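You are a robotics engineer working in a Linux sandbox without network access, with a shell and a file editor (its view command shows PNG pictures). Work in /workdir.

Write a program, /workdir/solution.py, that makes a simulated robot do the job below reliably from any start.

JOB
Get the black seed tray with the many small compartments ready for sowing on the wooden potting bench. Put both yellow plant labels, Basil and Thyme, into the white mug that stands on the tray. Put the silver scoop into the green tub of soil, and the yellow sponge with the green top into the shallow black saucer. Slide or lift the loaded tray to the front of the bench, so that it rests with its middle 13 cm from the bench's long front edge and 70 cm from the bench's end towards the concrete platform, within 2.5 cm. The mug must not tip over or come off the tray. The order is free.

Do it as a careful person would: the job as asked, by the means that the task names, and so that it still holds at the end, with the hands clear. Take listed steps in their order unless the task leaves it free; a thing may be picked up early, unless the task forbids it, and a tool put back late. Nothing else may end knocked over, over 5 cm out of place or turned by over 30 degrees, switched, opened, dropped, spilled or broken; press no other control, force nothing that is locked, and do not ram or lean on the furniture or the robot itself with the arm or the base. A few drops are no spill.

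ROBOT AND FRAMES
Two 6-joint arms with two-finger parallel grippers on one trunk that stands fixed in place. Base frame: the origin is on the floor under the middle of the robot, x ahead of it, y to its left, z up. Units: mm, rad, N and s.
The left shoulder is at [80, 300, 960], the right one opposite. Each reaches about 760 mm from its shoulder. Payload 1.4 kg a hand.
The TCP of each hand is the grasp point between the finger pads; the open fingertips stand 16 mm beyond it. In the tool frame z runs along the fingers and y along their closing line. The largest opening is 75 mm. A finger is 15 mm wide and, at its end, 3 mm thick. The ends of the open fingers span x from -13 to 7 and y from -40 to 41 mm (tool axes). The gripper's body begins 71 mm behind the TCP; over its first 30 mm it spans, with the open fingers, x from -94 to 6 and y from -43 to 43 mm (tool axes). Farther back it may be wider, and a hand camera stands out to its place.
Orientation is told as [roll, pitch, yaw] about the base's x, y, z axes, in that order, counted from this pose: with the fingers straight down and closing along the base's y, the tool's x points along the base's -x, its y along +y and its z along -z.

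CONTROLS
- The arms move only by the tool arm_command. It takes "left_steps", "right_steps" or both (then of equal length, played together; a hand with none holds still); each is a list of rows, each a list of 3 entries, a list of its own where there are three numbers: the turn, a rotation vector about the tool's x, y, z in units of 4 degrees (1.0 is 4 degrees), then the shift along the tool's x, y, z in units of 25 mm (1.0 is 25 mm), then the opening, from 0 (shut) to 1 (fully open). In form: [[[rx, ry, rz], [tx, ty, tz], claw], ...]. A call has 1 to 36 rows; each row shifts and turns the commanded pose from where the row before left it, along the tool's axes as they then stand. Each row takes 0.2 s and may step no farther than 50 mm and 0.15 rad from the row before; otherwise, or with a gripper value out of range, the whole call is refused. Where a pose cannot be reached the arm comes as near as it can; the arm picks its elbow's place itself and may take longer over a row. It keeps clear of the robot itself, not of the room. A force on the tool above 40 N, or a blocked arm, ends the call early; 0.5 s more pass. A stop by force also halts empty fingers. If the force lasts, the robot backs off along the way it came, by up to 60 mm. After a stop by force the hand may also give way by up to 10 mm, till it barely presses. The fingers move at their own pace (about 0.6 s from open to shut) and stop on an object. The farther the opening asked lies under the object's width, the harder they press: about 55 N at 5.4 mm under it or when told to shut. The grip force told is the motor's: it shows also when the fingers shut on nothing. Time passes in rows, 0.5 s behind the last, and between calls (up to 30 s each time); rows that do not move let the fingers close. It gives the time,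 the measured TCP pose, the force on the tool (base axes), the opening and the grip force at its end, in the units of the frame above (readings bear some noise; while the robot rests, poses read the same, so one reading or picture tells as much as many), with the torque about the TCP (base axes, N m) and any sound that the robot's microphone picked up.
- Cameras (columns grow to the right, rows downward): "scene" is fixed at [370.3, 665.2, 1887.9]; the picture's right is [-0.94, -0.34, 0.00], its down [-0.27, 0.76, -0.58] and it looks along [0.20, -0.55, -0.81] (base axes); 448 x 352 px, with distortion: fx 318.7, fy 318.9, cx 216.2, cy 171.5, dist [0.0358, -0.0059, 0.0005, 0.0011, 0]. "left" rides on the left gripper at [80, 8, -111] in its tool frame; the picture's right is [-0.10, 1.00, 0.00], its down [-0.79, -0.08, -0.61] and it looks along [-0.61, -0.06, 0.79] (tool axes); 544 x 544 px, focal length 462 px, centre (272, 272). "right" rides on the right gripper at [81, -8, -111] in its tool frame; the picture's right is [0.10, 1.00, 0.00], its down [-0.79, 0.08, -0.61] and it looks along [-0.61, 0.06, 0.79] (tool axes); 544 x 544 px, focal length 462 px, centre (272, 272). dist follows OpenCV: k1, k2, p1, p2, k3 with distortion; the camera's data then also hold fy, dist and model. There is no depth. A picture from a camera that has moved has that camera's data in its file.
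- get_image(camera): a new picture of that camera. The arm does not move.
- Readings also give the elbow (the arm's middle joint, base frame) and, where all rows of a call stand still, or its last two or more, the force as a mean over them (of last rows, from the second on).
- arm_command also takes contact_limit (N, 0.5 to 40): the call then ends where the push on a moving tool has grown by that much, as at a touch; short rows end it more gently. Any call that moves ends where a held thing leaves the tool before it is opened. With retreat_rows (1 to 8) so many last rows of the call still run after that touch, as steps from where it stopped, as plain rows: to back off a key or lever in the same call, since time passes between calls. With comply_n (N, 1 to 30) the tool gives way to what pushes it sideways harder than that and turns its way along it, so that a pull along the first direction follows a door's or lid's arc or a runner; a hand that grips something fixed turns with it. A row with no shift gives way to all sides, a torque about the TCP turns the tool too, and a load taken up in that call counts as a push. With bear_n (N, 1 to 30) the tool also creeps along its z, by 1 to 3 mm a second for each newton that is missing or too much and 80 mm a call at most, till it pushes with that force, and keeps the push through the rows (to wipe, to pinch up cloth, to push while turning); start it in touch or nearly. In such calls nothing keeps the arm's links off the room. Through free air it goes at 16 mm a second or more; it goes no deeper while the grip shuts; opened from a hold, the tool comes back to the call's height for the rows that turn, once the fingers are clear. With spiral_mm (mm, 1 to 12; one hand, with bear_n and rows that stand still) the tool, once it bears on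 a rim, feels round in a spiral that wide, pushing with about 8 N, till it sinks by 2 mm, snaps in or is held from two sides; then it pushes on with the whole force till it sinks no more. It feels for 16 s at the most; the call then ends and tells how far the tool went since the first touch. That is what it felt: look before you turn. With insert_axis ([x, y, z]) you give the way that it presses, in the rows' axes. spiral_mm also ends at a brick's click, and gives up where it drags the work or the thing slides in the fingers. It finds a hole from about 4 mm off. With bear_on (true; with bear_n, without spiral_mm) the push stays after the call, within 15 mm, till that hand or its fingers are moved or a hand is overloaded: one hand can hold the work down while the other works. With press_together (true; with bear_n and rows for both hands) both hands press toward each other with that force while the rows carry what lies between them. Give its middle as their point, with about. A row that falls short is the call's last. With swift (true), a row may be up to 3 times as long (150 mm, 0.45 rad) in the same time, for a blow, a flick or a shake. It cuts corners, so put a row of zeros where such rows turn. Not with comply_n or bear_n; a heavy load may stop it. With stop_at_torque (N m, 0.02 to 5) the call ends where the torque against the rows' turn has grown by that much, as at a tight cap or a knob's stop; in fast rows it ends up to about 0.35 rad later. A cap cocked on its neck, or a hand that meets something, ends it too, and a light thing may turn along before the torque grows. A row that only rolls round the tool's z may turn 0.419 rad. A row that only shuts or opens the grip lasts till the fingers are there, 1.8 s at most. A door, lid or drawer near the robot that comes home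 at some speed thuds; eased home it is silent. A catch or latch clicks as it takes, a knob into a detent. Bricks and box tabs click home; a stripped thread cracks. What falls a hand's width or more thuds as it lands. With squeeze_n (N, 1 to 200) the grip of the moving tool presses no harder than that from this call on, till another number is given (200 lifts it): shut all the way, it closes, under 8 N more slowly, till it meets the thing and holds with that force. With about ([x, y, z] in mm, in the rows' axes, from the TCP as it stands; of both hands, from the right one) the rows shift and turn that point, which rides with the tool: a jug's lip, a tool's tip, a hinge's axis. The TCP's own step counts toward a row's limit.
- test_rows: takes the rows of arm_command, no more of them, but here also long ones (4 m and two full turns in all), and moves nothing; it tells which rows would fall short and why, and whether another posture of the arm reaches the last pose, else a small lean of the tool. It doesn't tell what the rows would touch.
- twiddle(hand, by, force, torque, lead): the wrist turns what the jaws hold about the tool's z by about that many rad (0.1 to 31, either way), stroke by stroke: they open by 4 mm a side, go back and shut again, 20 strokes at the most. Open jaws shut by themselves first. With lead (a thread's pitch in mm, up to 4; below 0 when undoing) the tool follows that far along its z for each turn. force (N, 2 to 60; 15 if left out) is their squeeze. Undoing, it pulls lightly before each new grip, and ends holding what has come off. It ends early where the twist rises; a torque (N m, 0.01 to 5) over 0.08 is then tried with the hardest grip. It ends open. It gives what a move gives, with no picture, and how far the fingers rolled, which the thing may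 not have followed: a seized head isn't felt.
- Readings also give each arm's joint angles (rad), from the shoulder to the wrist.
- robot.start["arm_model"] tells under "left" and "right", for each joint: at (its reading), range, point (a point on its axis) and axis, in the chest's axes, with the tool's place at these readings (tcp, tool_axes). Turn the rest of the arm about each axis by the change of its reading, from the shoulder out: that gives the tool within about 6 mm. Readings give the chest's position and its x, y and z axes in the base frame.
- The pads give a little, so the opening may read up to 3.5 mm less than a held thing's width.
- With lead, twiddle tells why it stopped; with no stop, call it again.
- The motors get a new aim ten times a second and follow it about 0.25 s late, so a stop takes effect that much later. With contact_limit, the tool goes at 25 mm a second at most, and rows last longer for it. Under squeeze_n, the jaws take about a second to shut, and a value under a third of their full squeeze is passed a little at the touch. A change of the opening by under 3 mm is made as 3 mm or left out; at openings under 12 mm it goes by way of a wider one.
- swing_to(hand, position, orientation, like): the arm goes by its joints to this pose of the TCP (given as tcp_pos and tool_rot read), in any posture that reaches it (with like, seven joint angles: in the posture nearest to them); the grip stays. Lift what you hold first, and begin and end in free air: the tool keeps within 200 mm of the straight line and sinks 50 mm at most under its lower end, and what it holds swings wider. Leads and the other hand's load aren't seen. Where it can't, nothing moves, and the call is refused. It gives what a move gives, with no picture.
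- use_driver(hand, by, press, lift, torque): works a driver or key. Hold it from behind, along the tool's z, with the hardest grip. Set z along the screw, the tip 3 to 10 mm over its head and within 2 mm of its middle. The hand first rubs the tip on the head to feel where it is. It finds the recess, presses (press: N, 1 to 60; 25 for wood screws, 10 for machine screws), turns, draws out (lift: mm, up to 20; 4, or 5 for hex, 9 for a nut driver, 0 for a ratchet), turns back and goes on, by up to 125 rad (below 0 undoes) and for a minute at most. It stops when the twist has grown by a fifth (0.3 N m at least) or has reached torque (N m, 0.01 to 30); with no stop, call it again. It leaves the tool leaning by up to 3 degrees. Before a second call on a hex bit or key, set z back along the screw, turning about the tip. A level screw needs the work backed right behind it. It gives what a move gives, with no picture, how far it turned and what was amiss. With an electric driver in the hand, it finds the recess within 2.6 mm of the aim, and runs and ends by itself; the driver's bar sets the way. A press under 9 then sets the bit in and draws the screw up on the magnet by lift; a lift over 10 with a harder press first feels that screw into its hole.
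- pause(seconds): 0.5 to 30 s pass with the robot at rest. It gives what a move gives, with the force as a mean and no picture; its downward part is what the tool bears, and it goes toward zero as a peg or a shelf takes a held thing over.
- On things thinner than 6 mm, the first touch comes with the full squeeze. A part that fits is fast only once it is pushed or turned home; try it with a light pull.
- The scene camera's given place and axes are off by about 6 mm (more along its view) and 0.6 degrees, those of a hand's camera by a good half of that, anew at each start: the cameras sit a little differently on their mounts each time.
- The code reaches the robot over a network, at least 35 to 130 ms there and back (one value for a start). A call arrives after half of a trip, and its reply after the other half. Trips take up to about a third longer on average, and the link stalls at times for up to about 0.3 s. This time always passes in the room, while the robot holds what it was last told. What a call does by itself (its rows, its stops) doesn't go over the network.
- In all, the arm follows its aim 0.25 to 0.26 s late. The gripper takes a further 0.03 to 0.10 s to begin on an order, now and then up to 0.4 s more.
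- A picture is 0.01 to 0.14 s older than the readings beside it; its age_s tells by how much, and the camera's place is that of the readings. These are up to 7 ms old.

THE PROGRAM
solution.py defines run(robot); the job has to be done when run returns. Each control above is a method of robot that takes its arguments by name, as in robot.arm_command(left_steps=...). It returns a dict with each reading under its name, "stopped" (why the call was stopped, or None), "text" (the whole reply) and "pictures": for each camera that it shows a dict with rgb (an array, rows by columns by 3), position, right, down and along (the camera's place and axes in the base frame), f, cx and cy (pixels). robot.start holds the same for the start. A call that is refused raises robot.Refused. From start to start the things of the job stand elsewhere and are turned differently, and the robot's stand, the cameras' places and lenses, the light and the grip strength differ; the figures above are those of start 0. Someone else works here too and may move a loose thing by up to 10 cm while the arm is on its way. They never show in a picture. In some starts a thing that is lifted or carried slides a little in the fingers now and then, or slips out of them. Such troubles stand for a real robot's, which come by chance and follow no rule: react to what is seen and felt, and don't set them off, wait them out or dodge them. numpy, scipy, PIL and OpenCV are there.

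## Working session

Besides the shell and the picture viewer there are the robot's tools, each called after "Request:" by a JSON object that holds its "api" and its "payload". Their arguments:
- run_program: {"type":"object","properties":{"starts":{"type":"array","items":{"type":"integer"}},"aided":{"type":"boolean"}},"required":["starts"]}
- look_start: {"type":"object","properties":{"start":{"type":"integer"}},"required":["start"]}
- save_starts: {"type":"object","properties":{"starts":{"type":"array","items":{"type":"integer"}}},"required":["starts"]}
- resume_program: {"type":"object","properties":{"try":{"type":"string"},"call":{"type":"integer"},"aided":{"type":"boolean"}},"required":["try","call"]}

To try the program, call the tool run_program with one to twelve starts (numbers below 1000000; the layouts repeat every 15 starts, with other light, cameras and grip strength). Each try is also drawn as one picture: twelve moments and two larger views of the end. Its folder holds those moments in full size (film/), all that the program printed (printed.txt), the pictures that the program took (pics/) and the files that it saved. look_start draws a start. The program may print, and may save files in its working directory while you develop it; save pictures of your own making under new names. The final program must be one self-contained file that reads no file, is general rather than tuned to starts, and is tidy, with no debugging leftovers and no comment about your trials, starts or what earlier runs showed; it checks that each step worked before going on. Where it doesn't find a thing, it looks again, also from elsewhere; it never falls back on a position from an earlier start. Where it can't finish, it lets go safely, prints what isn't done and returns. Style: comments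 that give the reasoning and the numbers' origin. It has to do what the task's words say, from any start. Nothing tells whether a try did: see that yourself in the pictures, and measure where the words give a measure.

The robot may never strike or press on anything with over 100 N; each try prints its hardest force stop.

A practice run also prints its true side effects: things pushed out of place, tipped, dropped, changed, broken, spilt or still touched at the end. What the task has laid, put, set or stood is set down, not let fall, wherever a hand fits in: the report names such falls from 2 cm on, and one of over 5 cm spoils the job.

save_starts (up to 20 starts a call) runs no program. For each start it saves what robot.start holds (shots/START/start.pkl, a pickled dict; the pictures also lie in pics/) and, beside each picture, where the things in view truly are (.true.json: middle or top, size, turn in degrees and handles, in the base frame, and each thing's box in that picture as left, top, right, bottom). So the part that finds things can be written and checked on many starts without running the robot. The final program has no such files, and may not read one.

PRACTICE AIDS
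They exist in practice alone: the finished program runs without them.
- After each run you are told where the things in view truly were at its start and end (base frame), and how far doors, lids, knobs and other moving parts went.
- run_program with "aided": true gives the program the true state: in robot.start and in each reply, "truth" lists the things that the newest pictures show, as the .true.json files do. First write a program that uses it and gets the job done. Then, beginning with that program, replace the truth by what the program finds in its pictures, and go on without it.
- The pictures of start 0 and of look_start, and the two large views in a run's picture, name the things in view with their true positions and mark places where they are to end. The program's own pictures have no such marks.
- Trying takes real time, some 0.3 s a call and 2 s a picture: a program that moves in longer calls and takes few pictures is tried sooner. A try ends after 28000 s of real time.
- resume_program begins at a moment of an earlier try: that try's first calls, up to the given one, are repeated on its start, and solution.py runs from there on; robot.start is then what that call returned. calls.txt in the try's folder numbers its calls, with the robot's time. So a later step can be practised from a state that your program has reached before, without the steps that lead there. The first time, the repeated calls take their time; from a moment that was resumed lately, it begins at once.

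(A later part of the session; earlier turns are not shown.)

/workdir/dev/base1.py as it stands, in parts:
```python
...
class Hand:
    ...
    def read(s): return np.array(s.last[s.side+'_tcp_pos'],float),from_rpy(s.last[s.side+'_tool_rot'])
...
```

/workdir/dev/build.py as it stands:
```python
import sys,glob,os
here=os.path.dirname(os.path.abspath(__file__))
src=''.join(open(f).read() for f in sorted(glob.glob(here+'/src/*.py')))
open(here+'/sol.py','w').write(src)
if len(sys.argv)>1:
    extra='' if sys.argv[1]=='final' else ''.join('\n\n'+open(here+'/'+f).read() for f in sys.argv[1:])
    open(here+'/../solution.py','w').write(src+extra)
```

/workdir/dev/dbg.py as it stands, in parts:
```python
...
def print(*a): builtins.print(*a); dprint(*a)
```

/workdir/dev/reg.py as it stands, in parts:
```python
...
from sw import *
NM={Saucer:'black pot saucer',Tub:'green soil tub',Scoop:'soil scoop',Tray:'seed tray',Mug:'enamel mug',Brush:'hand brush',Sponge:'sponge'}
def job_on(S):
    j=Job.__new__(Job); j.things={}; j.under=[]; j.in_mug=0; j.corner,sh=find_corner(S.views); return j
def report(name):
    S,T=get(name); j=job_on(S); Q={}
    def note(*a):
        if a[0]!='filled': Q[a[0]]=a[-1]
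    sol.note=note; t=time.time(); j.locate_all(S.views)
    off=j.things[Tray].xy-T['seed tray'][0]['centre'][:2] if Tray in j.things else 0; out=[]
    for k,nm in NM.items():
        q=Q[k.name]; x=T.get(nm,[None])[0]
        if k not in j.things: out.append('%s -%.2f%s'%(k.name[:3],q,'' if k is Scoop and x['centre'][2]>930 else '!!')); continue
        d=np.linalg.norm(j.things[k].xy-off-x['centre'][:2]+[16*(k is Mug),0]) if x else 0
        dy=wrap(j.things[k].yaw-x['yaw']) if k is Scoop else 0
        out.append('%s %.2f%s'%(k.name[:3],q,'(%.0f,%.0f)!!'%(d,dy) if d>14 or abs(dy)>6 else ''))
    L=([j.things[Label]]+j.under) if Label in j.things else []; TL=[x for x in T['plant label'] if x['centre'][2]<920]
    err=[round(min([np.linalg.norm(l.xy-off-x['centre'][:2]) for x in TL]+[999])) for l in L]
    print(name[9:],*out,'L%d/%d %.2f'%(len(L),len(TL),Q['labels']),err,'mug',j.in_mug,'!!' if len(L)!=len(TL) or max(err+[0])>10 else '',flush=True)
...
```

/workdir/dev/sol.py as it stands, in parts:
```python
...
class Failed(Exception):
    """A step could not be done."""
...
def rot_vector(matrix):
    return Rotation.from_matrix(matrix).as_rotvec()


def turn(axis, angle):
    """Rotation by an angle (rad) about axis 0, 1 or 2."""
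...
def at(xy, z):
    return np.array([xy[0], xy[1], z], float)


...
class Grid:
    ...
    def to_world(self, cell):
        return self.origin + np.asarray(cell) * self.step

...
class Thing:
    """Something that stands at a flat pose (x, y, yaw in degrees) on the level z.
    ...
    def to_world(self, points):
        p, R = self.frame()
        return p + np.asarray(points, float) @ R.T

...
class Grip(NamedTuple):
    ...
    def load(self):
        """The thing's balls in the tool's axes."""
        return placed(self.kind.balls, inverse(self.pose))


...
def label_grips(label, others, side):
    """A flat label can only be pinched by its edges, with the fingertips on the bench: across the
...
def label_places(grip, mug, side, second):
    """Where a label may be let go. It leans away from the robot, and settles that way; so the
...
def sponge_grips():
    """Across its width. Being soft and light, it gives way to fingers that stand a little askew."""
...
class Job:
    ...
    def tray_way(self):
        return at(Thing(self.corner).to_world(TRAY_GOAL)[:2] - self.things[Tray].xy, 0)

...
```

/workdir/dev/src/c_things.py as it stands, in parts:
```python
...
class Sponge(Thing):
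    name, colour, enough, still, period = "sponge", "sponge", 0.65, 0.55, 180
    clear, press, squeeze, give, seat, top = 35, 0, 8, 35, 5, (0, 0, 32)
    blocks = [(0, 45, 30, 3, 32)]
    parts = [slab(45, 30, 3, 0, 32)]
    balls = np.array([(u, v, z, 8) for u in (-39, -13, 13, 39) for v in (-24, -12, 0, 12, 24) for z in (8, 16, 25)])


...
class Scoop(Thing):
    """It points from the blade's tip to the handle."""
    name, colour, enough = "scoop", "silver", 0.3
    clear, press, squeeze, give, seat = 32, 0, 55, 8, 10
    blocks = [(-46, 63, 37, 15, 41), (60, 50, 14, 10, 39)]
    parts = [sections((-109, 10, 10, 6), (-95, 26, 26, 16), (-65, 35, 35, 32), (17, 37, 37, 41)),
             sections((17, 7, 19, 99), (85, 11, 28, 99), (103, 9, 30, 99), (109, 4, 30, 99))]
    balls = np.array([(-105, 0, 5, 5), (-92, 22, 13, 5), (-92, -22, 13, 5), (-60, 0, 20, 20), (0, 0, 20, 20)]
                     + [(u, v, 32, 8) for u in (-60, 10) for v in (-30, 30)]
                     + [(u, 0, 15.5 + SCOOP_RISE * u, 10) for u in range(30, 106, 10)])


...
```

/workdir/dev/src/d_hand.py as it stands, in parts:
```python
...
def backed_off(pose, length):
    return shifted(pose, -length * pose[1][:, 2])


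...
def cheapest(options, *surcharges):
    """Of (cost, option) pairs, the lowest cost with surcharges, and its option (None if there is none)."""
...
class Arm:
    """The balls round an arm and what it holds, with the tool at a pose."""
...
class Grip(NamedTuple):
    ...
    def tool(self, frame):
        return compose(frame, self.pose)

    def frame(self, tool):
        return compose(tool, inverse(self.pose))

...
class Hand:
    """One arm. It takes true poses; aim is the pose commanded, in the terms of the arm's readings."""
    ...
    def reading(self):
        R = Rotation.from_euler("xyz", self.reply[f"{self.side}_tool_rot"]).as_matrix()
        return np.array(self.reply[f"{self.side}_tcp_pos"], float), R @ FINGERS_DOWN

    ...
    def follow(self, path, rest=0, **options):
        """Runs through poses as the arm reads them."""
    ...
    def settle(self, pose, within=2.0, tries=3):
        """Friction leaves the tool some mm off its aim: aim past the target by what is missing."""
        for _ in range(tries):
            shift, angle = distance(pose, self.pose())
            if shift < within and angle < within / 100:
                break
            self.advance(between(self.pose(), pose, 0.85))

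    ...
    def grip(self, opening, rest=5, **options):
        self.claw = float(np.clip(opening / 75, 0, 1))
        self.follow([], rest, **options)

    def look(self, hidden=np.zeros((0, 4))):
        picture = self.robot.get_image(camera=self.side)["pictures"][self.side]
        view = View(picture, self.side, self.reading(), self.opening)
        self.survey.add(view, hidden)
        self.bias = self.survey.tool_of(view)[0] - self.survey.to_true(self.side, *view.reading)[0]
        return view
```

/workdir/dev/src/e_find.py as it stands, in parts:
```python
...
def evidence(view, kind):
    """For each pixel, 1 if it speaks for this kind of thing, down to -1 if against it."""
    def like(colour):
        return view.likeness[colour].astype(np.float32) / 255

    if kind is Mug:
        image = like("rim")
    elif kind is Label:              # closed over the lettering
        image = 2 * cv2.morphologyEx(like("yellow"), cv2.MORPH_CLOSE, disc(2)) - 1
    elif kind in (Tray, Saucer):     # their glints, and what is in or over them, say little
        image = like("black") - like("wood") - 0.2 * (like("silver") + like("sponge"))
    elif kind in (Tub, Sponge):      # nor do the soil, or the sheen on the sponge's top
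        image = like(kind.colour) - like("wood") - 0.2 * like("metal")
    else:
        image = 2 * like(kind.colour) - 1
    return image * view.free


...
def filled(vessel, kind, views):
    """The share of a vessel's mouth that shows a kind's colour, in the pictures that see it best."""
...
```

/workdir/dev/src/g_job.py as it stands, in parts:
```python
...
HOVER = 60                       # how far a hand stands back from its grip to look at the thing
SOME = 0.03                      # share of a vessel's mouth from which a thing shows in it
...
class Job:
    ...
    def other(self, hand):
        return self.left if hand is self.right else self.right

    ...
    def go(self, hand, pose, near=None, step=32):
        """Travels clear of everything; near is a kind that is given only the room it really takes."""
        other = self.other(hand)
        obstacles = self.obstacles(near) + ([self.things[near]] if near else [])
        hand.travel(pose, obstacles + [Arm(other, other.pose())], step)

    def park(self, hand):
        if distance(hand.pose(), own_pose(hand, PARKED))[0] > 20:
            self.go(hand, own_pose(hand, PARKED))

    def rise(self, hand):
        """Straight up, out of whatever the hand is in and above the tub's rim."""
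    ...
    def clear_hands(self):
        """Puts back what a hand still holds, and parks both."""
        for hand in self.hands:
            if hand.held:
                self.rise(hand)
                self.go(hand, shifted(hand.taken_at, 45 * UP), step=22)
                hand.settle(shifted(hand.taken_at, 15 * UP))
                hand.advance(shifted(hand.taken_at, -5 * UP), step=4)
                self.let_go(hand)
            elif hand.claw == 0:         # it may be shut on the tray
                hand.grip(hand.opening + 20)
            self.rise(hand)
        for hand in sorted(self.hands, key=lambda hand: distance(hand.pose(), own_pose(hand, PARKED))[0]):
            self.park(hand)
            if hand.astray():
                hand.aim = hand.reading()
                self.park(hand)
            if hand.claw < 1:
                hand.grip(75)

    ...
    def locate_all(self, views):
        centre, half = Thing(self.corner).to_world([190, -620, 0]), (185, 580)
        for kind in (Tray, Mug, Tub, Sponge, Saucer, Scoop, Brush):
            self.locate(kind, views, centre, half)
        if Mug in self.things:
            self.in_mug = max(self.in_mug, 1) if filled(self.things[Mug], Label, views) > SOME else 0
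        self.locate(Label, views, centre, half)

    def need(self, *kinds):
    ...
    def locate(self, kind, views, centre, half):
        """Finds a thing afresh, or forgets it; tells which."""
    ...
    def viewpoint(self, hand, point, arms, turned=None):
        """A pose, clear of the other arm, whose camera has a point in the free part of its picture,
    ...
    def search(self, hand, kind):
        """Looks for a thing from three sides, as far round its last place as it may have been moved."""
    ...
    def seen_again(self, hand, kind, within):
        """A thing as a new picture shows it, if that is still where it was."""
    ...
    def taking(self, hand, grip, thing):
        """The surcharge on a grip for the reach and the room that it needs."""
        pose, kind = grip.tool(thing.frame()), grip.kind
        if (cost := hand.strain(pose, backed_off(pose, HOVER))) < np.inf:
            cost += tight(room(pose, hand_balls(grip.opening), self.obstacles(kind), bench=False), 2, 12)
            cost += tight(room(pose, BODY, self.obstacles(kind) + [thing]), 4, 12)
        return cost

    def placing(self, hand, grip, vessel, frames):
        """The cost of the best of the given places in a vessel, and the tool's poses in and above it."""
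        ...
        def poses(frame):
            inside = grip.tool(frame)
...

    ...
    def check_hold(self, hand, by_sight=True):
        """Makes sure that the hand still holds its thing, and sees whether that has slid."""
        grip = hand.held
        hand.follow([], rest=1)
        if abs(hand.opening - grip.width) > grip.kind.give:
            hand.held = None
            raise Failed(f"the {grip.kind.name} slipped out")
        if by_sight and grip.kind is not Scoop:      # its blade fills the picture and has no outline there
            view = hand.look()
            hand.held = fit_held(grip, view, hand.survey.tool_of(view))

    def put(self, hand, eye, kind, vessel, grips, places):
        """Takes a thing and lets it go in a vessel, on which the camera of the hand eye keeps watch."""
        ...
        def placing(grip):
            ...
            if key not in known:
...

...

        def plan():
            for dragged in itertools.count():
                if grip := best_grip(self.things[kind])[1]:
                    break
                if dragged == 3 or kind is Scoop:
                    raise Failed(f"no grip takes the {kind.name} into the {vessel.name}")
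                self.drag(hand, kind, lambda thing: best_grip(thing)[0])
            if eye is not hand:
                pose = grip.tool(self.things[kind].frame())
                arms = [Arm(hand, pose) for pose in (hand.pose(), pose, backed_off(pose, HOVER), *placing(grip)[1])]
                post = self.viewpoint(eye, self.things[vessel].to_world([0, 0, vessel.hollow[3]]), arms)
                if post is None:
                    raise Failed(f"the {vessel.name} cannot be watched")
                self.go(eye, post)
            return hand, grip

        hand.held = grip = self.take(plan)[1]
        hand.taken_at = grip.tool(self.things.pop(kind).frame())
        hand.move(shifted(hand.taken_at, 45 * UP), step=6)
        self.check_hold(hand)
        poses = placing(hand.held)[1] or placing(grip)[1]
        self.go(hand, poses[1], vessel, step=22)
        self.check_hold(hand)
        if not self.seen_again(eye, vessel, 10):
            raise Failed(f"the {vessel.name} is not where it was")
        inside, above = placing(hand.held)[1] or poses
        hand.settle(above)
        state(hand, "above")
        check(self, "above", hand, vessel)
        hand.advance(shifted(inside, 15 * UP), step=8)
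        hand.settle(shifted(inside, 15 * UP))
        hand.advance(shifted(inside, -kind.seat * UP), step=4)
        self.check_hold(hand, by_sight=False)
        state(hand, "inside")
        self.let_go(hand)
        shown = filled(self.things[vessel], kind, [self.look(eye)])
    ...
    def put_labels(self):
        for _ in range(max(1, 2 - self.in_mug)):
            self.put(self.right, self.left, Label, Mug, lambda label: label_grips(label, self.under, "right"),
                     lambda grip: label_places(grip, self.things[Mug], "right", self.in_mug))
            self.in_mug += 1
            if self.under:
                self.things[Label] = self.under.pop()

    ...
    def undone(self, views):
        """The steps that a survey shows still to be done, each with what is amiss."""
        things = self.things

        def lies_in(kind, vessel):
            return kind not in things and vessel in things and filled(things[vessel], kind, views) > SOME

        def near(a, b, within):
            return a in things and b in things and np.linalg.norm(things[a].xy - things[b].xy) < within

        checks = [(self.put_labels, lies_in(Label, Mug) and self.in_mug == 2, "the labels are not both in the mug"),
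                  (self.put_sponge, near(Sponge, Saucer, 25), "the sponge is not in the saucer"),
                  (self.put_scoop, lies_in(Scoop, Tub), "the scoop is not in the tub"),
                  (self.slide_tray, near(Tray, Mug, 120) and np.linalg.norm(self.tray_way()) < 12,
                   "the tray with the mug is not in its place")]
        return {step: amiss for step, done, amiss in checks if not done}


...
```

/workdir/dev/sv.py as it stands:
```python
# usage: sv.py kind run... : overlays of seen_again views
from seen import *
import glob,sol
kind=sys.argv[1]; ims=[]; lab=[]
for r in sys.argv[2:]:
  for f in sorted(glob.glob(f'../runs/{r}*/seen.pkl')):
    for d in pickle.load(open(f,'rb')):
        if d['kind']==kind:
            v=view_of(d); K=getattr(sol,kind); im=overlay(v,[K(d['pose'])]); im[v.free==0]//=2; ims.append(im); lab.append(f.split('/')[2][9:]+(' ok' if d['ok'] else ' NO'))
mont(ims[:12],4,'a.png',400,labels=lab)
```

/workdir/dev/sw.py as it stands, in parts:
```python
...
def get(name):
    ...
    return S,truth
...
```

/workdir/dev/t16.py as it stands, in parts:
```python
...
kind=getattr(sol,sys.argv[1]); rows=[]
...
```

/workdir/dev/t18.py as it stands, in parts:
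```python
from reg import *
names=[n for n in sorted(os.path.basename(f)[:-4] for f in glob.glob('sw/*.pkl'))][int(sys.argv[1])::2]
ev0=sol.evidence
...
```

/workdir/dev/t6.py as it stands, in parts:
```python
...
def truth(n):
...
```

```bash
cd /workdir/dev; cat > slips.py <<'E'
import pickle,glob,sys,numpy as np
for f in sorted(glob.glob('../runs/0%s*/log.pkl'%sys.argv[1])):
    try: L=pickle.load(open(f,'rb'))
    except Exception as e: print(f,'bad'); continue
    for i,(n,kw,r) in enumerate(L):
        if r.get('stopped'):
            side='left' if 'left_steps' in kw else 'right'
            print(f[8:19],i,r['time_s'],side,r['stopped'],r[side+'_tcp_pos'],r[side+'_opening'],'rows',len(kw[side+'_steps']),[ (k,v) for k,v in r.items() if 'sound' in k or 'heard' in k])
            for j in range(max(0,i-5),i+3):
                if j<len(L): print('     ',L[j][0],L[j][2].get('time_s'),L[j][2].get(side+'_tcp_pos'),L[j][2].get(side+'_opening'))
    del L
E
python3 slips.py 1[3-5]
```

```text
015_start35 97 204.4 right stopped in row 25 (right hand): the held thing left the tool; the commanded pose is now the measured one [545.3, 33.4, 1132.3] 14.6 rows 33 []
      get_image None None None
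      arm_command 194.1 [485.1, -158.3, 897.8] 35.1
      arm_command 197.0 [482.9, -158.6, 944.8] 35.1
      arm_command 197.8 [482.9, -158.6, 944.7] 35.1
      get_image None None None
      arm_command 204.4 [545.3, 33.4, 1132.3] 14.6
      arm_command 205.5 [544.9, 31.4, 1153.8] 0.0
      arm_command 212.3 [484.5, -153.7, 948.8] 0.0
015_start41 76 167.9 right stopped in row 6 (right hand): the held thing left the tool; the commanded pose is now the measured one [578.5, 46.5, 1027.9] 31.9 rows 6 []
      arm_command 159.8 [579.4, 43.2, 1128.4] 61.2
      get_image None None None
      get_image None None None
      arm_command 162.0 [579.2, 46.7, 1120.2] 61.2
      arm_command 165.0 [580.9, 47.1, 1045.1] 61.0
      arm_command 167.9 [578.5, 46.5, 1027.9] 31.9
      arm_command 170.7 [579.8, 47.2, 1134.2] 0.0
      arm_command 178.6 [538.7, -88.8, 1055.8] 0.0
```

```bash
cd /workdir/dev; cp -r src src_v2; python3 - <<'E'
import re
def sub(f,a,b,n=1):
    s=open('src/'+f).read(); assert s.count(a)>=1,(f,a); assert n!=1 or s.count(a)==1,(f,a,s.count(a)); open('src/'+f,'w').write(s.replace(a,b))
sub('e_find.py','''    else:
        image = 2 * like(kind.colour) - 1
''','''    elif kind is Scoop:              # much of it mirrors the wood
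        image = 1.35 * np.minimum(1.5 * like("silver"), 1) - 0.35
    else:
        image = 2 * like(kind.colour) - 1
''')
sub('c_things.py','"scoop", "silver", 0.3','"scoop", "silver", 0.15')
sub('c_things.py','"sponge", "sponge", 0.65, 0.55, 180','"sponge", "sponge", 0.4, 0.55, 180')
sub('g_job.py','''        for kind in (Tray, Mug, Tub, Sponge, Saucer, Scoop, Brush):
            self.locate(kind, views, centre, half)
        if Mug in self.things:
            self.in_mug = max(self.in_mug, 1) if filled(self.things[Mug], Label, views) > SOME else 0
        self.locate(Label, views, centre, half)
''','''        for kind in (Tray, Mug, Tub, Sponge, Saucer, Brush):
            self.locate(kind, views, centre, half)
        if not self.shows_in(Tub, Scoop, views):
            self.locate(Scoop, views, centre, half)
        if Mug in self.things:
            self.in_mug = max(self.in_mug, 1) if self.shows_in(Mug, Label, views) else 0
        self.locate(Label, views, centre, half)

    def shows_in(self, vessel, kind, views):
        return vessel in self.things and filled(self.things[vessel], kind, views) > SOME
''')
sub('g_job.py','''        def lies_in(kind, vessel):
            return kind not in things and vessel in things and filled(things[vessel], kind, views) > SOME

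''','')
sub('g_job.py','''(self.put_labels, lies_in(Label, Mug) and self.in_mug == 2, "the labels are not both in the mug"),''','''(self.put_labels, self.in_mug == 2, "the labels are not both in the mug"),''')
sub('g_job.py','lies_in(Scoop, Tub)','self.shows_in(Tub, Scoop, views)')
sub('reg.py','x','x',0) if False else None
E
sed -i 's/q=Q\[k.name\]/q=Q.get(k.name,0)/' reg.py
python3 build.py; (python3 reg.py 0 2 > r0.txt 2>&1 &  python3 reg.py 1 2 > r1.txt 2>&1; wait); cat r0.txt r1.txt | sort
```

```text
30_0 sau 0.93 tub 0.80 sco 0.36 tra 0.75 mug 0.34 bru 0.71 spo 0.97 L2/2 0.96 [2, 2] mug 0 
30_1 sau 0.63 tub 0.66 sco -0.00 tra 0.76 mug 0.39 bru 0.71 spo 0.62 L0/0 0.00 [] mug 1 
31_0 sau 0.91 tub 0.85 sco 0.51 tra 0.76 mug 0.32 bru 0.71 spo 0.83 L2/2 0.97 [4, 4] mug 0 
31_1 sau 0.61 tub 0.79 sco -0.00 tra 0.83 mug 0.23 bru 0.71 spo 0.61 L0/0 0.00 [] mug 1 
31_2 sau 0.60 tub 0.79 sco -0.00 tra 0.80 mug 0.32 bru 0.74 spo 0.61 L0/0 0.00 [] mug 1 
32_0 sau 0.95 tub 0.79 sco 0.56 tra 0.80 mug 0.47 bru 0.73 spo 0.97 L2/2 0.96 [6, 6] mug 0 
32_1 sau 0.60 tub 0.69 sco -0.00 tra 0.85 mug 0.47 bru 0.76 spo 0.48 L0/0 0.00 [] mug 1 
33_0 sau 0.95 tub 0.81 sco 0.50 tra 0.84 mug 0.50 bru 0.73 spo 0.98 L2/2 0.98 [2, 1] mug 0 
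33_1 sau 0.61 tub 0.71 sco -0.00 tra 0.83 mug 0.39 bru 0.73 spo 0.50 L0/0 0.00 [] mug 1 
34_0 sau 0.96 tub 0.77 sco 0.46 tra 0.83 mug 0.54 bru 0.73 spo 0.97 L2/2 0.94 [6, 4] mug 0 
34_1 sau 0.65 tub 0.72 sco -0.00 tra 0.84 mug 0.48 bru 0.72 spo 0.59 L0/0 0.00 [] mug 1 
35_0 sau 0.92 tub 0.82 sco 0.51 tra 0.82 mug 0.47 bru 0.72(17,0)!! spo 0.97 L2/2 0.97 [2, 2] mug 0 
35_1 sau 0.94 tub 0.81 sco 0.55 tra 0.80 mug 0.45 bru 0.73(17,0)!! spo 0.84 L1/1 0.86 [2] mug 1 
35_2 sau 0.93 tub 0.80 sco 0.51 tra 0.82 mug 0.43 bru 0.73(16,0)!! spo 0.96 L0/0 0.15 [] mug 1 
35_3 sau 0.92 tub 0.81 sco 0.55 tra 0.75 mug 0.47 bru 0.70(17,0)!! spo 0.97 L0/0 0.00 [] mug 1 
35_4 sau 0.94 tub 0.81 sco 0.55 tra 0.77 mug 0.47 bru 0.71(18,0)!! spo 0.74 L0/0 -0.00 [] mug 1 
35_5 sau 0.93 tub 0.81 sco 0.54 tra 0.83 mug 0.43 bru 0.73(15,0)!! spo 0.72(15,0)!! L0/0 -0.01 [] mug 1 
35_6 sau 0.87 tub 0.70 sco -0.00 tra 0.81 mug 0.46 bru 0.70 spo 0.60(16,0)!! L0/0 0.00 [] mug 1 
38_0 sau 0.95 tub 0.80 sco 0.46 tra 0.76 mug 0.29 bru 0.72 spo 0.97 L2/2 0.97 [6, 6] mug 0 
38_1 sau 0.61 tub 0.72 sco -0.00 tra 0.80 mug 0.30 bru 0.71 spo 0.61 L0/0 0.00 [] mug 1 
39_0 sau 0.94 tub 0.84 sco 0.48 tra 0.71 mug 0.43 bru 0.69(19,0)!! spo 0.85 L2/2 0.95 [1, 4] mug 0 
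39_1 sau 0.64 tub 0.77 sco -0.00 tra 0.80 mug 0.38 bru 0.67(15,0)!! spo 0.56 L0/0 0.00 [] mug 1 
39_2 sau 0.60 tub 0.77 sco -0.00 tra 0.77 mug 0.35 bru 0.70(16,0)!! spo 0.58 L0/0 0.00 [] mug 1 
40_0 sau 0.95 tub 0.76 sco 0.34 tra 0.79 mug 0.54 bru 0.75 spo 0.98 L2/2 0.95 [2, 1] mug 0 
40_1 sau 0.67 tub 0.77 sco 0.35 tra 0.80 mug 0.44 bru 0.76 spo 0.58 L0/0 0.00 [] mug 1 
40_2 sau 0.69 tub 0.76 sco 0.32 tra 0.76 mug 0.41 bru 0.78 spo 0.58 L0/0 0.00 [] mug 1 
40_3 sau 0.66 tub 0.79 sco 0.36 tra 0.76 mug 0.43 bru 0.74 spo 0.57 L0/0 0.00 [] mug 1 
40_4 sau 0.67 tub 0.76 sco 0.34 tra 0.78 mug 0.43 bru 0.76 spo 0.58 L0/0 0.00 [] mug 1 
40_5 sau 0.69 tub 0.76 sco 0.31 tra 0.82 mug 0.49 bru 0.78 spo 0.58 L0/0 0.00 [] mug 1 
41_0 sau 0.96 tub 0.78 sco 0.54 tra 0.84 mug 0.49 bru 0.72 spo 0.98 L2/2 0.96 [6, 5] mug 0 
41_1 sau 0.96 tub 0.79 sco 0.56 tra 0.85 mug 0.51 bru 0.74 spo 0.98 L1/1 0.97 [5] mug 1 
41_2 sau 0.95 tub 0.81 sco 0.56 tra 0.85 mug 0.45 bru 0.75 spo 0.97 L0/0 0.00 [] mug 1 
41_3 sau 0.95 tub 0.80 sco 0.55 tra 0.84 mug 0.46 bru 0.70 spo 0.91 L0/0 0.00 [] mug 1 
41_4 sau 0.96 tub 0.79 sco 0.55 tra 0.87 mug 0.46 bru 0.75 spo 0.98 L0/0 0.00 [] mug 1 
41_5 sau 0.64 tub 0.73 sco -0.00 tra 0.84 mug 0.50 bru 0.76 spo 0.56 L0/0 0.00 [] mug 1 
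42_0 sau 0.94 tub 0.76 sco 0.37 tra 0.74 mug 0.41 bru 0.71 spo 0.98 L2/2 0.95 [5, 4] mug 0 
42_1 sau 0.65 tub 0.76 sco 0.45 tra 0.75 mug 0.39 bru 0.73 spo 0.60 L0/0 0.00 [] mug 1 
42_2 sau 0.68 tub 0.77 sco 0.32 tra 0.76 mug 0.36 bru 0.74 spo 0.59 L0/0 0.00 [] mug 1 
42_3 sau 0.65 tub 0.78 sco 0.44 tra 0.78 mug 0.39 bru 0.70 spo 0.57 L0/0 0.00 [] mug 1 
42_4 sau 0.65 tub 0.77 sco 0.42 tra 0.75 mug 0.38 bru 0.72 spo 0.60 L0/0 0.00 [] mug 1 
42_5 sau 0.62 tub 0.77 sco 0.34 tra 0.78 mug 0.47 bru 0.74 spo 0.56 L0/0 0.00 [] mug 1 
42_6 sau 0.65 tub 0.78 sco 0.44 tra 0.80 mug 0.41 bru 0.70 spo 0.61 L0/0 0.00 [] mug 1 
43_0 sau 0.95 tub 0.76 sco 0.42 tra 0.79 mug 0.62 bru 0.76 spo 0.99 L2/2 0.96 [1, 2] mug 0 
43_1 sau 0.67 tub 0.80 sco 0.43 tra 0.79 mug 0.49 bru 0.78 spo 0.58 L0/0 0.00 [] mug 1 
43_2 sau 0.69 tub 0.72 sco -0.00 tra 0.81 mug 0.50 bru 0.78 spo 0.59 L0/0 0.00 [] mug 1 
44_0 sau 0.96 tub 0.78 sco 0.25 tra 0.66 mug 0.44 bru 0.66 spo 0.96 L2/2 0.96 [4, 4] mug 0 
44_1 sau 0.65 tub 0.79 sco 0.33 tra 0.68 mug 0.46 bru 0.68 spo 0.60 L0/0 0.00 [] mug 1 
44_2 sau 0.65 tub 0.78 sco 0.30 tra 0.65 mug 0.37 bru 0.68 spo 0.60 L0/0 0.00 [] mug 1 
44_3 sau 0.62 tub 0.71 sco -0.00 tra 0.75 mug 0.39 bru 0.66 spo 0.56 L0/0 0.00 [] mug 1 
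```

```bash
cd /workdir/dev; cat > t19.py <<'E'
from reg import *
names=sorted(os.path.basename(f)[:-4] for f in glob.glob('sw/*.pkl'))
for n in names[int(sys.argv[1])::2]:
    S,T=get(n); j=job_on(S); c,h=Thing(j.corner).to_world([190,-620,0]),(185,580)
    for k in (Tray,Tub,Saucer): j.locate(k,S.views,c,h)
    b=[v for k,v in T.items() if 'bench' in k][0][0]
    top=np.array(b.get('top',b.get('centre'))[:2]); R=turn(2,np.radians(b.get('yaw',0)))
    goal=top+[-180,50]
    tt=np.array(T['seed tray'][0]['centre'][:2])
    sc=np.linalg.norm(j.things[Tub].xy-j.things[Saucer].xy)/np.linalg.norm(np.subtract(T['green soil tub'][0]['centre'][:2],T['black pot saucer'][0]['centre'][:2]))
    print(n[9:],b.get('yaw'),'corner',np.round(j.corner-[*(top+[-310,750]),0],1),'tray',np.round(j.things[Tray].xy-tt,1),'way err',np.round(j.tray_way()[:2]-(goal-tt),1),'true way',goal-tt,'scale %.3f'%sc,flush=True)
E
(python3 t19.py 0 > r0.txt 2>&1 &  python3 t19.py 1 > r1.txt 2>&1; wait); cat r0.txt r1.txt | sort
```

```text
30_0 -90.0 corner [-4.  0.  0.] tray [-7.6  0.3] way err [ 3.6 -0.3] true way [ -26. -151.] scale 1.001
30_1 -90.0 corner [-6.  0.  0.] tray [-7.2  0.8] way err [ 1.2 -0.8] true way [-10.  -3.] scale 1.002
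31_0 -90.0 corner [-2.7  1.2  0.2] tray [-3.1  3.8] way err [ 3.5 -2. ] true way [  -2. -173.] scale 1.000
31_1 -90.0 corner [-2.7  3.2  0.2] tray [-1.6  3.6] way err [2.  0.1] true way [-6. -1.] scale 1.001
31_2 -90.0 corner [-2.7  3.2  0.2] tray [-1.6  4.1] way err [ 2.  -0.4] true way [-6. -1.] scale 1.001
32_0 -90.0 corner [-1.7 -1.   0.2] tray [-3.7  1.8] way err [ 5.1 -2.3] true way [ -70. -160.] scale 0.999
32_1 -90.0 corner [-3.4 -0.1  0.5] tray [-0.5  1.6] way err [ 3.2 -0.5] true way [-5. -3.] scale 0.999
33_0 -90.0 corner [ 0.7 -3.  -0.2] tray [-4.5 -0.7] way err [ 2.1 -2.9] true way [  -6. -184.] scale 1.000
33_1 -90.0 corner [-2. -2.  0.] tray [-5.2 -1.6] way err [ 3.2 -0.4] true way [-6.  0.] scale 1.000
34_0 -90.0 corner [-11.1   3.8   0.8] tray [-5.6  6.3] way err [ 3.7 -0.8] true way [ -22. -155.] scale 1.001
34_1 -90.0 corner [-10.2   5.8   0.8] tray [-1.4  7.5] way err [0.4 0.1] true way [-4. -5.] scale 1.000
35_0 -90.0 corner [11.7 -9.  -1. ] tray [-0.6 -8.3] way err [ 0.1 -2.8] true way [  -9. -181.] scale 0.996
35_1 -90.0 corner [12.7 -9.  -1. ] tray [ 0.3 -8.7] way err [ 0.2 -2.4] true way [  -9. -181.] scale 0.999
35_2 -90.0 corner [ 11.7 -10.   -1. ] tray [-1.  -8.2] way err [ 0.5 -3.9] true way [  -9. -181.] scale 0.996
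35_3 -90.0 corner [11.7 -9.  -1. ] tray [ 0.1 -8.4] way err [-0.6 -2.7] true way [  -9. -181.] scale 0.999
35_4 -90.0 corner [11.7 -9.  -1. ] tray [ 0.1 -8.8] way err [-0.6 -2.3] true way [  -9. -181.] scale 0.999
35_5 -90.0 corner [ 11.7 -10.   -1. ] tray [-1.6 -7.8] way err [ 1.1 -4.3] true way [  -9. -181.] scale 0.996
35_6 -90.0 corner [13.8 -7.  -1. ] tray [-2.6 -7.6] way err [ 4.1 -1.6] true way [-11.   1.] scale 1.000
38_0 -90.0 corner [-4.1  4.9  0.8] tray [0.2 6.8] way err [ 4.8 -0.2] true way [ -70. -160.] scale 1.002
38_1 -90.0 corner [-1.4  4.9  0.5] tray [3.1 4.5] way err [1.6 1.6] true way [-13.  -4.] scale 1.002
39_0 -90.0 corner [  9.7 -10.8  -1. ] tray [-1.5 -9. ] way err [-1.  -3.9] true way [  -5. -179.] scale 1.000
39_1 -90.0 corner [10.8 -6.8 -1. ] tray [-3.1 -8. ] way err [ 1.6 -0.9] true way [16. -9.] scale 1.000
39_2 -90.0 corner [10.7 -8.8 -1. ] tray [ -5.1 -10. ] way err [ 3.6 -0.9] true way [2. 4.] scale 0.999
40_0 -90.0 corner [-11.1  -2.9  -0.2] tray [-15.8  -2.2] way err [ 1.6 -1.2] true way [ -70. -160.] scale 1.002
40_1 -90.0 corner [-11.1  -3.9  -0.2] tray [-16.   -3.6] way err [ 1.9 -0.9] true way [ -70. -160.] scale 0.999
40_2 -90.0 corner [-12.1  -4.9  -0.2] tray [-15.7  -2.7] way err [ 0.5 -2.7] true way [ -70. -160.] scale 0.999
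40_3 -90.0 corner [-11.1  -2.9  -0.2] tray [-14.9  -2.1] way err [ 0.8 -1.4] true way [ -70. -160.] scale 1.002
40_4 -90.0 corner [-11.1  -2.9  -0.2] tray [-15.5  -3. ] way err [ 1.4 -0.5] true way [ -70. -160.] scale 1.001
40_5 -90.0 corner [-11.1  -1.9  -0.2] tray [-16.8  -3.2] way err [2.6 0.8] true way [-13.   5.] scale 1.001
41_0 -90.0 corner [-13.1   0.8   0.8] tray [-7.5  2.7] way err [ 3.5 -0.2] true way [ -20. -168.] scale 1.001
41_1 -90.0 corner [-13.1   1.8   0.8] tray [-7.1  2.9] way err [3.2 0.6] true way [ -20. -168.] scale 1.002
41_2 -90.0 corner [-13.1  -0.2   0.8] tray [-8.   1.9] way err [ 4.  -0.4] true way [ -20. -168.] scale 1.000
41_3 -90.0 corner [-12.1  -0.2   0.8] tray [-6.7  2.8] way err [ 3.8 -1.3] true way [ -20. -168.] scale 1.002
41_4 -90.0 corner [-13.1  -0.2   0.8] tray [-7.3  1.9] way err [ 3.4 -0.4] true way [ -20. -168.] scale 1.001
41_5 -90.0 corner [-13.1  -0.2   0.8] tray [-5.8  3.1] way err [ 1.9 -1.5] true way [-7.  0.] scale 0.999
42_0 -90.0 corner [-12.4  -0.2   0.5] tray [-9.7  2.5] way err [ 3.4 -1.5] true way [ -70. -160.] scale 1.000
42_1 -90.0 corner [-11.4  -0.1   0.5] tray [-8.7  2.5] way err [ 3.4 -1.5] true way [ -70. -160.] scale 1.002
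42_2 -90.0 corner [-11.4  -0.1   0.5] tray [-9.9  3.2] way err [ 4.6 -2.2] true way [ -70. -160.] scale 1.000
42_3 -90.0 corner [-8.7 -0.1  0.2] tray [-8.6  2.8] way err [ 3.  -2.3] true way [ -70. -160.] scale 1.001
42_4 -90.0 corner [-12.4  -0.2   0.5] tray [-9.2  2.9] way err [ 2.9 -1.9] true way [ -70. -160.] scale 1.001
42_5 -90.0 corner [-13.4  -0.2   0.5] tray [-9.   2.5] way err [ 1.7 -1.5] true way [-15.   0.] scale 1.000
42_6 -90.0 corner [-8.7  0.9  0.2] tray [-8.2  1.1] way err [2.6 0.4] true way [-4. -3.] scale 1.001
43_0 -90.0 corner [ 1.8 -2.9 -0.5] tray [-3.4 -4.9] way err [-0.8  0.9] true way [  -1. -165.] scale 1.003
43_1 -90.0 corner [ 2.8 -3.9 -0.5] tray [-2.7 -5.1] way err [-0.6  0. ] true way [  -1. -165.] scale 1.003
43_2 -90.0 corner [ 1.8 -4.9 -0.5] tray [-6.3 -4.8] way err [ 2.  -1.2] true way [-4. -4.] scale 1.001
44_0 -90.0 corner [-12.5   2.9   0.2] tray [-13.4   4.1] way err [ 4.  -0.6] true way [  -7. -163.] scale 1.000
44_1 -90.0 corner [-12.5   3.9   0.2] tray [-13.8   5. ] way err [ 4.3 -0.5] true way [  -7. -163.] scale 1.002
44_2 -90.0 corner [-14.5   1.9   0.2] tray [-15.2   5.1] way err [ 3.7 -2.6] true way [  -7. -163.] scale 0.996
44_3 -90.0 corner [-12.5   2.9   0.2] tray [-12.4   4.5] way err [ 3. -1.] true way [-8. -1.] scale 1.001
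```

```bash
cd /workdir/dev; cat > ed.py <<'E'
def sub(f,a,b,n=1):
    s=open('src/'+f).read(); assert s.count(a)==n,(f,a,s.count(a)); open('src/'+f,'w').write(s.replace(a,b))
E
python3 - <<'E'
from ed import sub
sub('g_job.py','''        for hand in self.hands:
            if hand.held:
                self.rise(hand)
''','''        for hand in self.hands:
            if hand.held and hand.still_holds():
                self.rise(hand)
''')
sub('d_hand.py','''    def look(self, hidden''','''    def still_holds(self):
        """Whether the fingers, given time to shut on nothing, stay as wide as what they took."""
        self.follow([], rest=2)
        if abs(self.opening - self.held.width) > self.held.kind.give:
            self.held = None
        return self.held is not None

    def look(self, hidden''')
sub('g_job.py','''        hand.follow([], rest=1)
        if abs(hand.opening - grip.width) > grip.kind.give:
            hand.held = None
            raise''','''        if not hand.still_holds():
            raise''')
sub('g_job.py','''        def plan():
            for dragged''','''        def watch(*poses):
            if eye is hand:
                return self.park(self.other(hand))
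            arms = [Arm(hand, pose) for pose in (hand.pose(), *poses)]
            post = self.viewpoint(eye, self.things[vessel].to_world([0, 0, vessel.hollow[3]]), arms)
            if post is None:
                raise Failed(f"the {vessel.name} cannot be watched")
            self.go(eye, post)

        def plan():
            for dragged''')
sub('g_job.py','''            if eye is not hand:
                pose = grip.tool(self.things[kind].frame())
                arms = [Arm(hand, pose) for pose in (hand.pose(), pose, backed_off(pose, HOVER), *placing(grip)[1])]
                post = self.viewpoint(eye, self.things[vessel].to_world([0, 0, vessel.hollow[3]]), arms)
                if post is None:
                    raise Failed(f"the {vessel.name} cannot be watched")
                self.go(eye, post)
            return hand, grip
''','''            pose = grip.tool(self.things[kind].frame())
            watch(pose, backed_off(pose, HOVER), *placing(grip)[1])
            return hand, grip

        def way_in():
            if poses := placing(hand.held)[1] or placing(grip)[1]:
                return poses
            raise Failed(f"the {vessel.name} is out of reach")
''')
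sub('g_job.py','''        poses = placing(hand.held)[1] or placing(grip)[1]
        self.go(hand, poses[1], vessel, step=22)
        self.check_hold(hand)
        if not self.seen_again(eye, vessel, 10):
            raise Failed(f"the {vessel.name} is not where it was")
        inside, above = placing(hand.held)[1] or poses
        hand.settle(above)
''','''        for looks in itertools.count():
            self.go(hand, way_in()[1], vessel, step=22)
            self.check_hold(hand)
            if self.seen_again(eye, vessel, 10):
                break
            if looks == 2:
                raise Failed(f"the {vessel.name} is not where it was")
            self.search(self.other(hand), vessel)
            known.clear()
            watch(*way_in())
        inside, above = way_in()
        self.in_mug += kind is Label     # even if it slips now, unless a survey finds it elsewhere
        hand.settle(above)
''')
sub('g_job.py','''        for _ in range(max(1, 2 - self.in_mug)):
            self.put(self.right, self.left, Label, Mug, lambda label: label_grips(label, self.under, "right"),
                     lambda grip: label_places(grip, self.things[Mug], "right", self.in_mug))
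            self.in_mug += 1
''','''        while self.in_mug < 2:
            self.put(self.right, self.left, Label, Mug, lambda label: label_grips(label, self.under, "right"),
                     lambda grip: label_places(grip, self.things[Mug], "right", self.in_mug))
''')
sub('g_job.py','''        return {step: amiss''','''        # The sponge hems the labels in, so it goes first, unless it must be drawn over their place.
        if Sponge in things and cheapest(sponge_grips(), lambda grip: self.taking(self.right, grip, things[Sponge]))[1]:
            checks[:2] = checks[1::-1]
        return {step: amiss''')
E
cat > dbg.py <<'E'
import pickle, os, time, builtins
DBG = open('debug.txt', 'w', buffering=1)
def dprint(*a): builtins.print(*a, file=DBG)
np.set_printoptions(suppress=True, linewidth=200, precision=1)
def pack(r):
    if not r.get('pictures'): return r
    return {**r, 'pictures': {k: {**v, 'rgb': np.asarray(v['rgb'])} for k, v in r['pictures'].items()}}
class Spy:
    def __init__(s, robot):
        s.r = robot; s.start = robot.start; s.Refused = robot.Refused; s.truth = {}; s.f = open('log.pkl', 'wb')
        s.note('start', {}, robot.start)
    def note(s, name, kw, r):
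        pickle.dump((name, kw, r), s.f); s.f.flush()
        if r.get('truth'):
            t = r['truth']; t = t['things'] if isinstance(t, dict) else t
            d = {}
            for x in t: d.setdefault(x['name'], []).append(x)
            s.truth.update(d)
    def __getattr__(s, name):
        f = getattr(s.r, name)
        def call(**kw):
            r = f(**kw); s.note(name, kw, r); return r
        return call
def state(h, tag=''):
    r = h.reply; p, R = h.pose(); s = h.side
    dprint(tag, 't', r['time_s'], 'true', p, 'read-aim', h.reading()[0] - h.aim[0], np.degrees(rot_vector(h.reading()[1] @ h.aim[1].T)), 'roll %.1f' % np.degrees(np.arcsin(R[2, 1])), 'F', r[s + '_contact_force'], 'open', r[s + '_opening'], r[s + '_grip_force'], r['stopped'], [v for k, v in r.items() if 'reach' in k or 'sound' in k])
def labels(spy): return [(x['centre'], x['yaw'], x['tilt'], x['foot_top_z']) for x in spy.truth['plant label']]
def note(*a): dprint(*[round(x,2) if isinstance(x,float) else x for x in a])
def check(job, tag, hand, vessel):
    spy = job.left.robot
    if not spy.truth: return
    vn, tn = {Mug: ('enamel mug', 'plant label'), Saucer: ('black pot saucer', 'sponge'), Tub: ('green soil tub', 'soil scoop')}[vessel]
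    m = at(spy.truth[vn][0]['centre'], 880) - [16 * (vessel is Mug), 0, 0]
    dprint(' ', tag, 'truth', [(np.array(x['centre']) - m, x.get('tilt'), x.get('foot_top_z')) for x in spy.truth[tn]], 'believed', None if hand.held is None else hand.held.frame(hand.pose())[0] - at(job.things[vessel].xy, 880))
main = run
def run(robot): main(Spy(robot))
SEEN = open('seen.pkl', 'wb')
_seen_again, _look, _survey_bench = Job.seen_again, Hand.look, Job.survey_bench
def _look2(self, *a):
    v = _look(self, *a); self.last_view = v; return v
def _seen2(self, hand, kind, *a):
    old = self.things[kind]; under = [l.pose for l in self.under]; r = _seen_again(self, hand, kind, *a); v = hand.last_view
    pickle.dump(dict(kind=kind.__name__, pose=old.pose, z=old.z, axes=old.axes, under=under, c=v.c, R=v.R, f=v.f, centre=v.centre, rgb=v.rgb, free=v.free, ok=r is not None), SEEN); SEEN.flush(); return r
def _survey2(self):
    v = _survey_bench(self); spy = self.left.robot
    dprint('survey at', self.left.reply['time_s'], 'in_mug', self.in_mug, labels(spy) if spy.truth else ''); return v
Hand.look, Job.seen_again, Job.survey_bench = _look2, _seen2, _survey2

def print(*a): builtins.print(*a); dprint(*a)
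E
cat replay.py seen.py show.py
```

```text
from sol import *
import pickle,time,sys
from mont import mont
np.set_printoptions(suppress=True,linewidth=200,precision=1)
def rd(r,side): return (np.array(r[side+'_tcp_pos']),Rotation.from_euler('xyz',r[side+'_tool_rot']).as_matrix()@FINGERS_DOWN)
def pictures(path):
    l=pickle.load(open(path,'rb')); last=l[0][2]
    for n,kw,r in l[1:]:
        if 'left_tcp_pos' in r: last=r
        if n=='get_image': yield kw['camera'],r['pictures'][kw['camera']],last,r.get('truth')
from sw import *
def view_of(d):
    v=View.__new__(View); Camera.__init__(v,d['c'],d['R'],d['f'],d['centre']); v.rgb=d['rgb']; v.free=d['free']; v.sort_colours(); return v
if __name__=='__main__':
    D=pickle.load(open('scoops.pkl','rb'))
    mont([overlay(view_of(d),[Scoop(d['pose'])])[:400] for d in D[:8]],4,'a.png',420)
from replay import *
import glob
# usage: show.py rundir first last [cols size]
P=list(pictures(glob.glob(f'../runs/{sys.argv[1]}*/log.pkl')[0])); print(len(P))
idx=eval(sys.argv[2]); idx=[i%len(P) for i in idx]
mont([P[i][1]['rgb'] for i in idx],int(sys.argv[3]) if len(sys.argv)>3 else 5,'a.png',int(sys.argv[4]) if len(sys.argv)>4 else 340,labels=idx)
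```

```bash
cd /workdir/dev; python3 - <<'E'
s=open('replay.py').read()
s=s.replace("def pictures(path):\n    l=pickle.load(open(path,'rb')); last","""def load(path):
    out=[]; f=open(path,'rb')
    while True:
        try: x=pickle.load(f)
        except Exception: break
        if isinstance(x,list): return x
        out.append(x)
    return out
def pictures(path):
    l=load(path); last""")
open('replay.py','w').write(s)
for f in ('t16.py','sv.py','slips.py'):
    s=open(f).read(); s=s.replace("pickle.load(open(f,'rb'))","load(f)"); open(f,'w').write(s)
s=open('slips.py').read(); open('slips.py','w').write('from replay import load\n'+s)
E
grep -n "pickle.load" *.py | grep -v "^sol\|^t[0-9]" | head
cat > drop.py <<'E'
# practice only: let things fall on purpose along the carry
import random
RNG = random.Random(int(time.time()))
DROPS = {Label: 3}
SHARE = (0.45, 0.9)
_go, _follow = Job.go, Hand.follow
def _go2(self, hand, pose, near=None, step=32):
    hand.drop = bool(hand.held and near and DROPS.get(hand.held.kind, 0) > 0)
    try: return _go(self, hand, pose, near, step)
    finally: hand.drop = False
def _follow2(self, path, rest=0, **o):
    if not getattr(self, 'drop', False): return _follow(self, path, rest, **o)
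    self.drop = False; DROPS[self.held.kind] -= 1
    share = RNG.uniform(*SHARE); k = int(len(path) * share)
    _follow(self, path[:k]); p, R = self.held.frame(self.pose()); dprint('DROP', self.held.kind.name, round(share, 2), p, R[2])
    self.claw = min(1, (self.opening + 14) / 75); _follow(self, path[k:k + 1], 3); self.claw = 0; _follow(self, [], 8)
    raise Failed('dropped on purpose')
Job.go, Hand.follow = _go2, _follow2
E
python3 build.py dbg.py; python3 -c "import ast;ast.parse(open('../solution.py').read())"
```

```text
aim2.py:5:    L=pickle.load(open(f,'rb')); print(f)
aimchk.py:11:    L=pickle.load(open(f'../runs/014_start{s}/log.pkl','rb'))
ba0.py:5:s,l=pickle.load(open(sys.argv[1],'rb'))
kin.py:40:    d=pickle.load(open('shots/0/start.pkl','rb'))
plan0.py:7:    if os.path.exists(f'T{n}.pkl'): return pickle.load(open(f'T{n}.pkl','rb'))
replay.py:9:        try: x=pickle.load(f)
seen.py:5:    D=pickle.load(open('scoops.pkl','rb'))
sw.py:34:    S,truth=pickle.load(open(f'sw/{name}.pkl','rb'))
```

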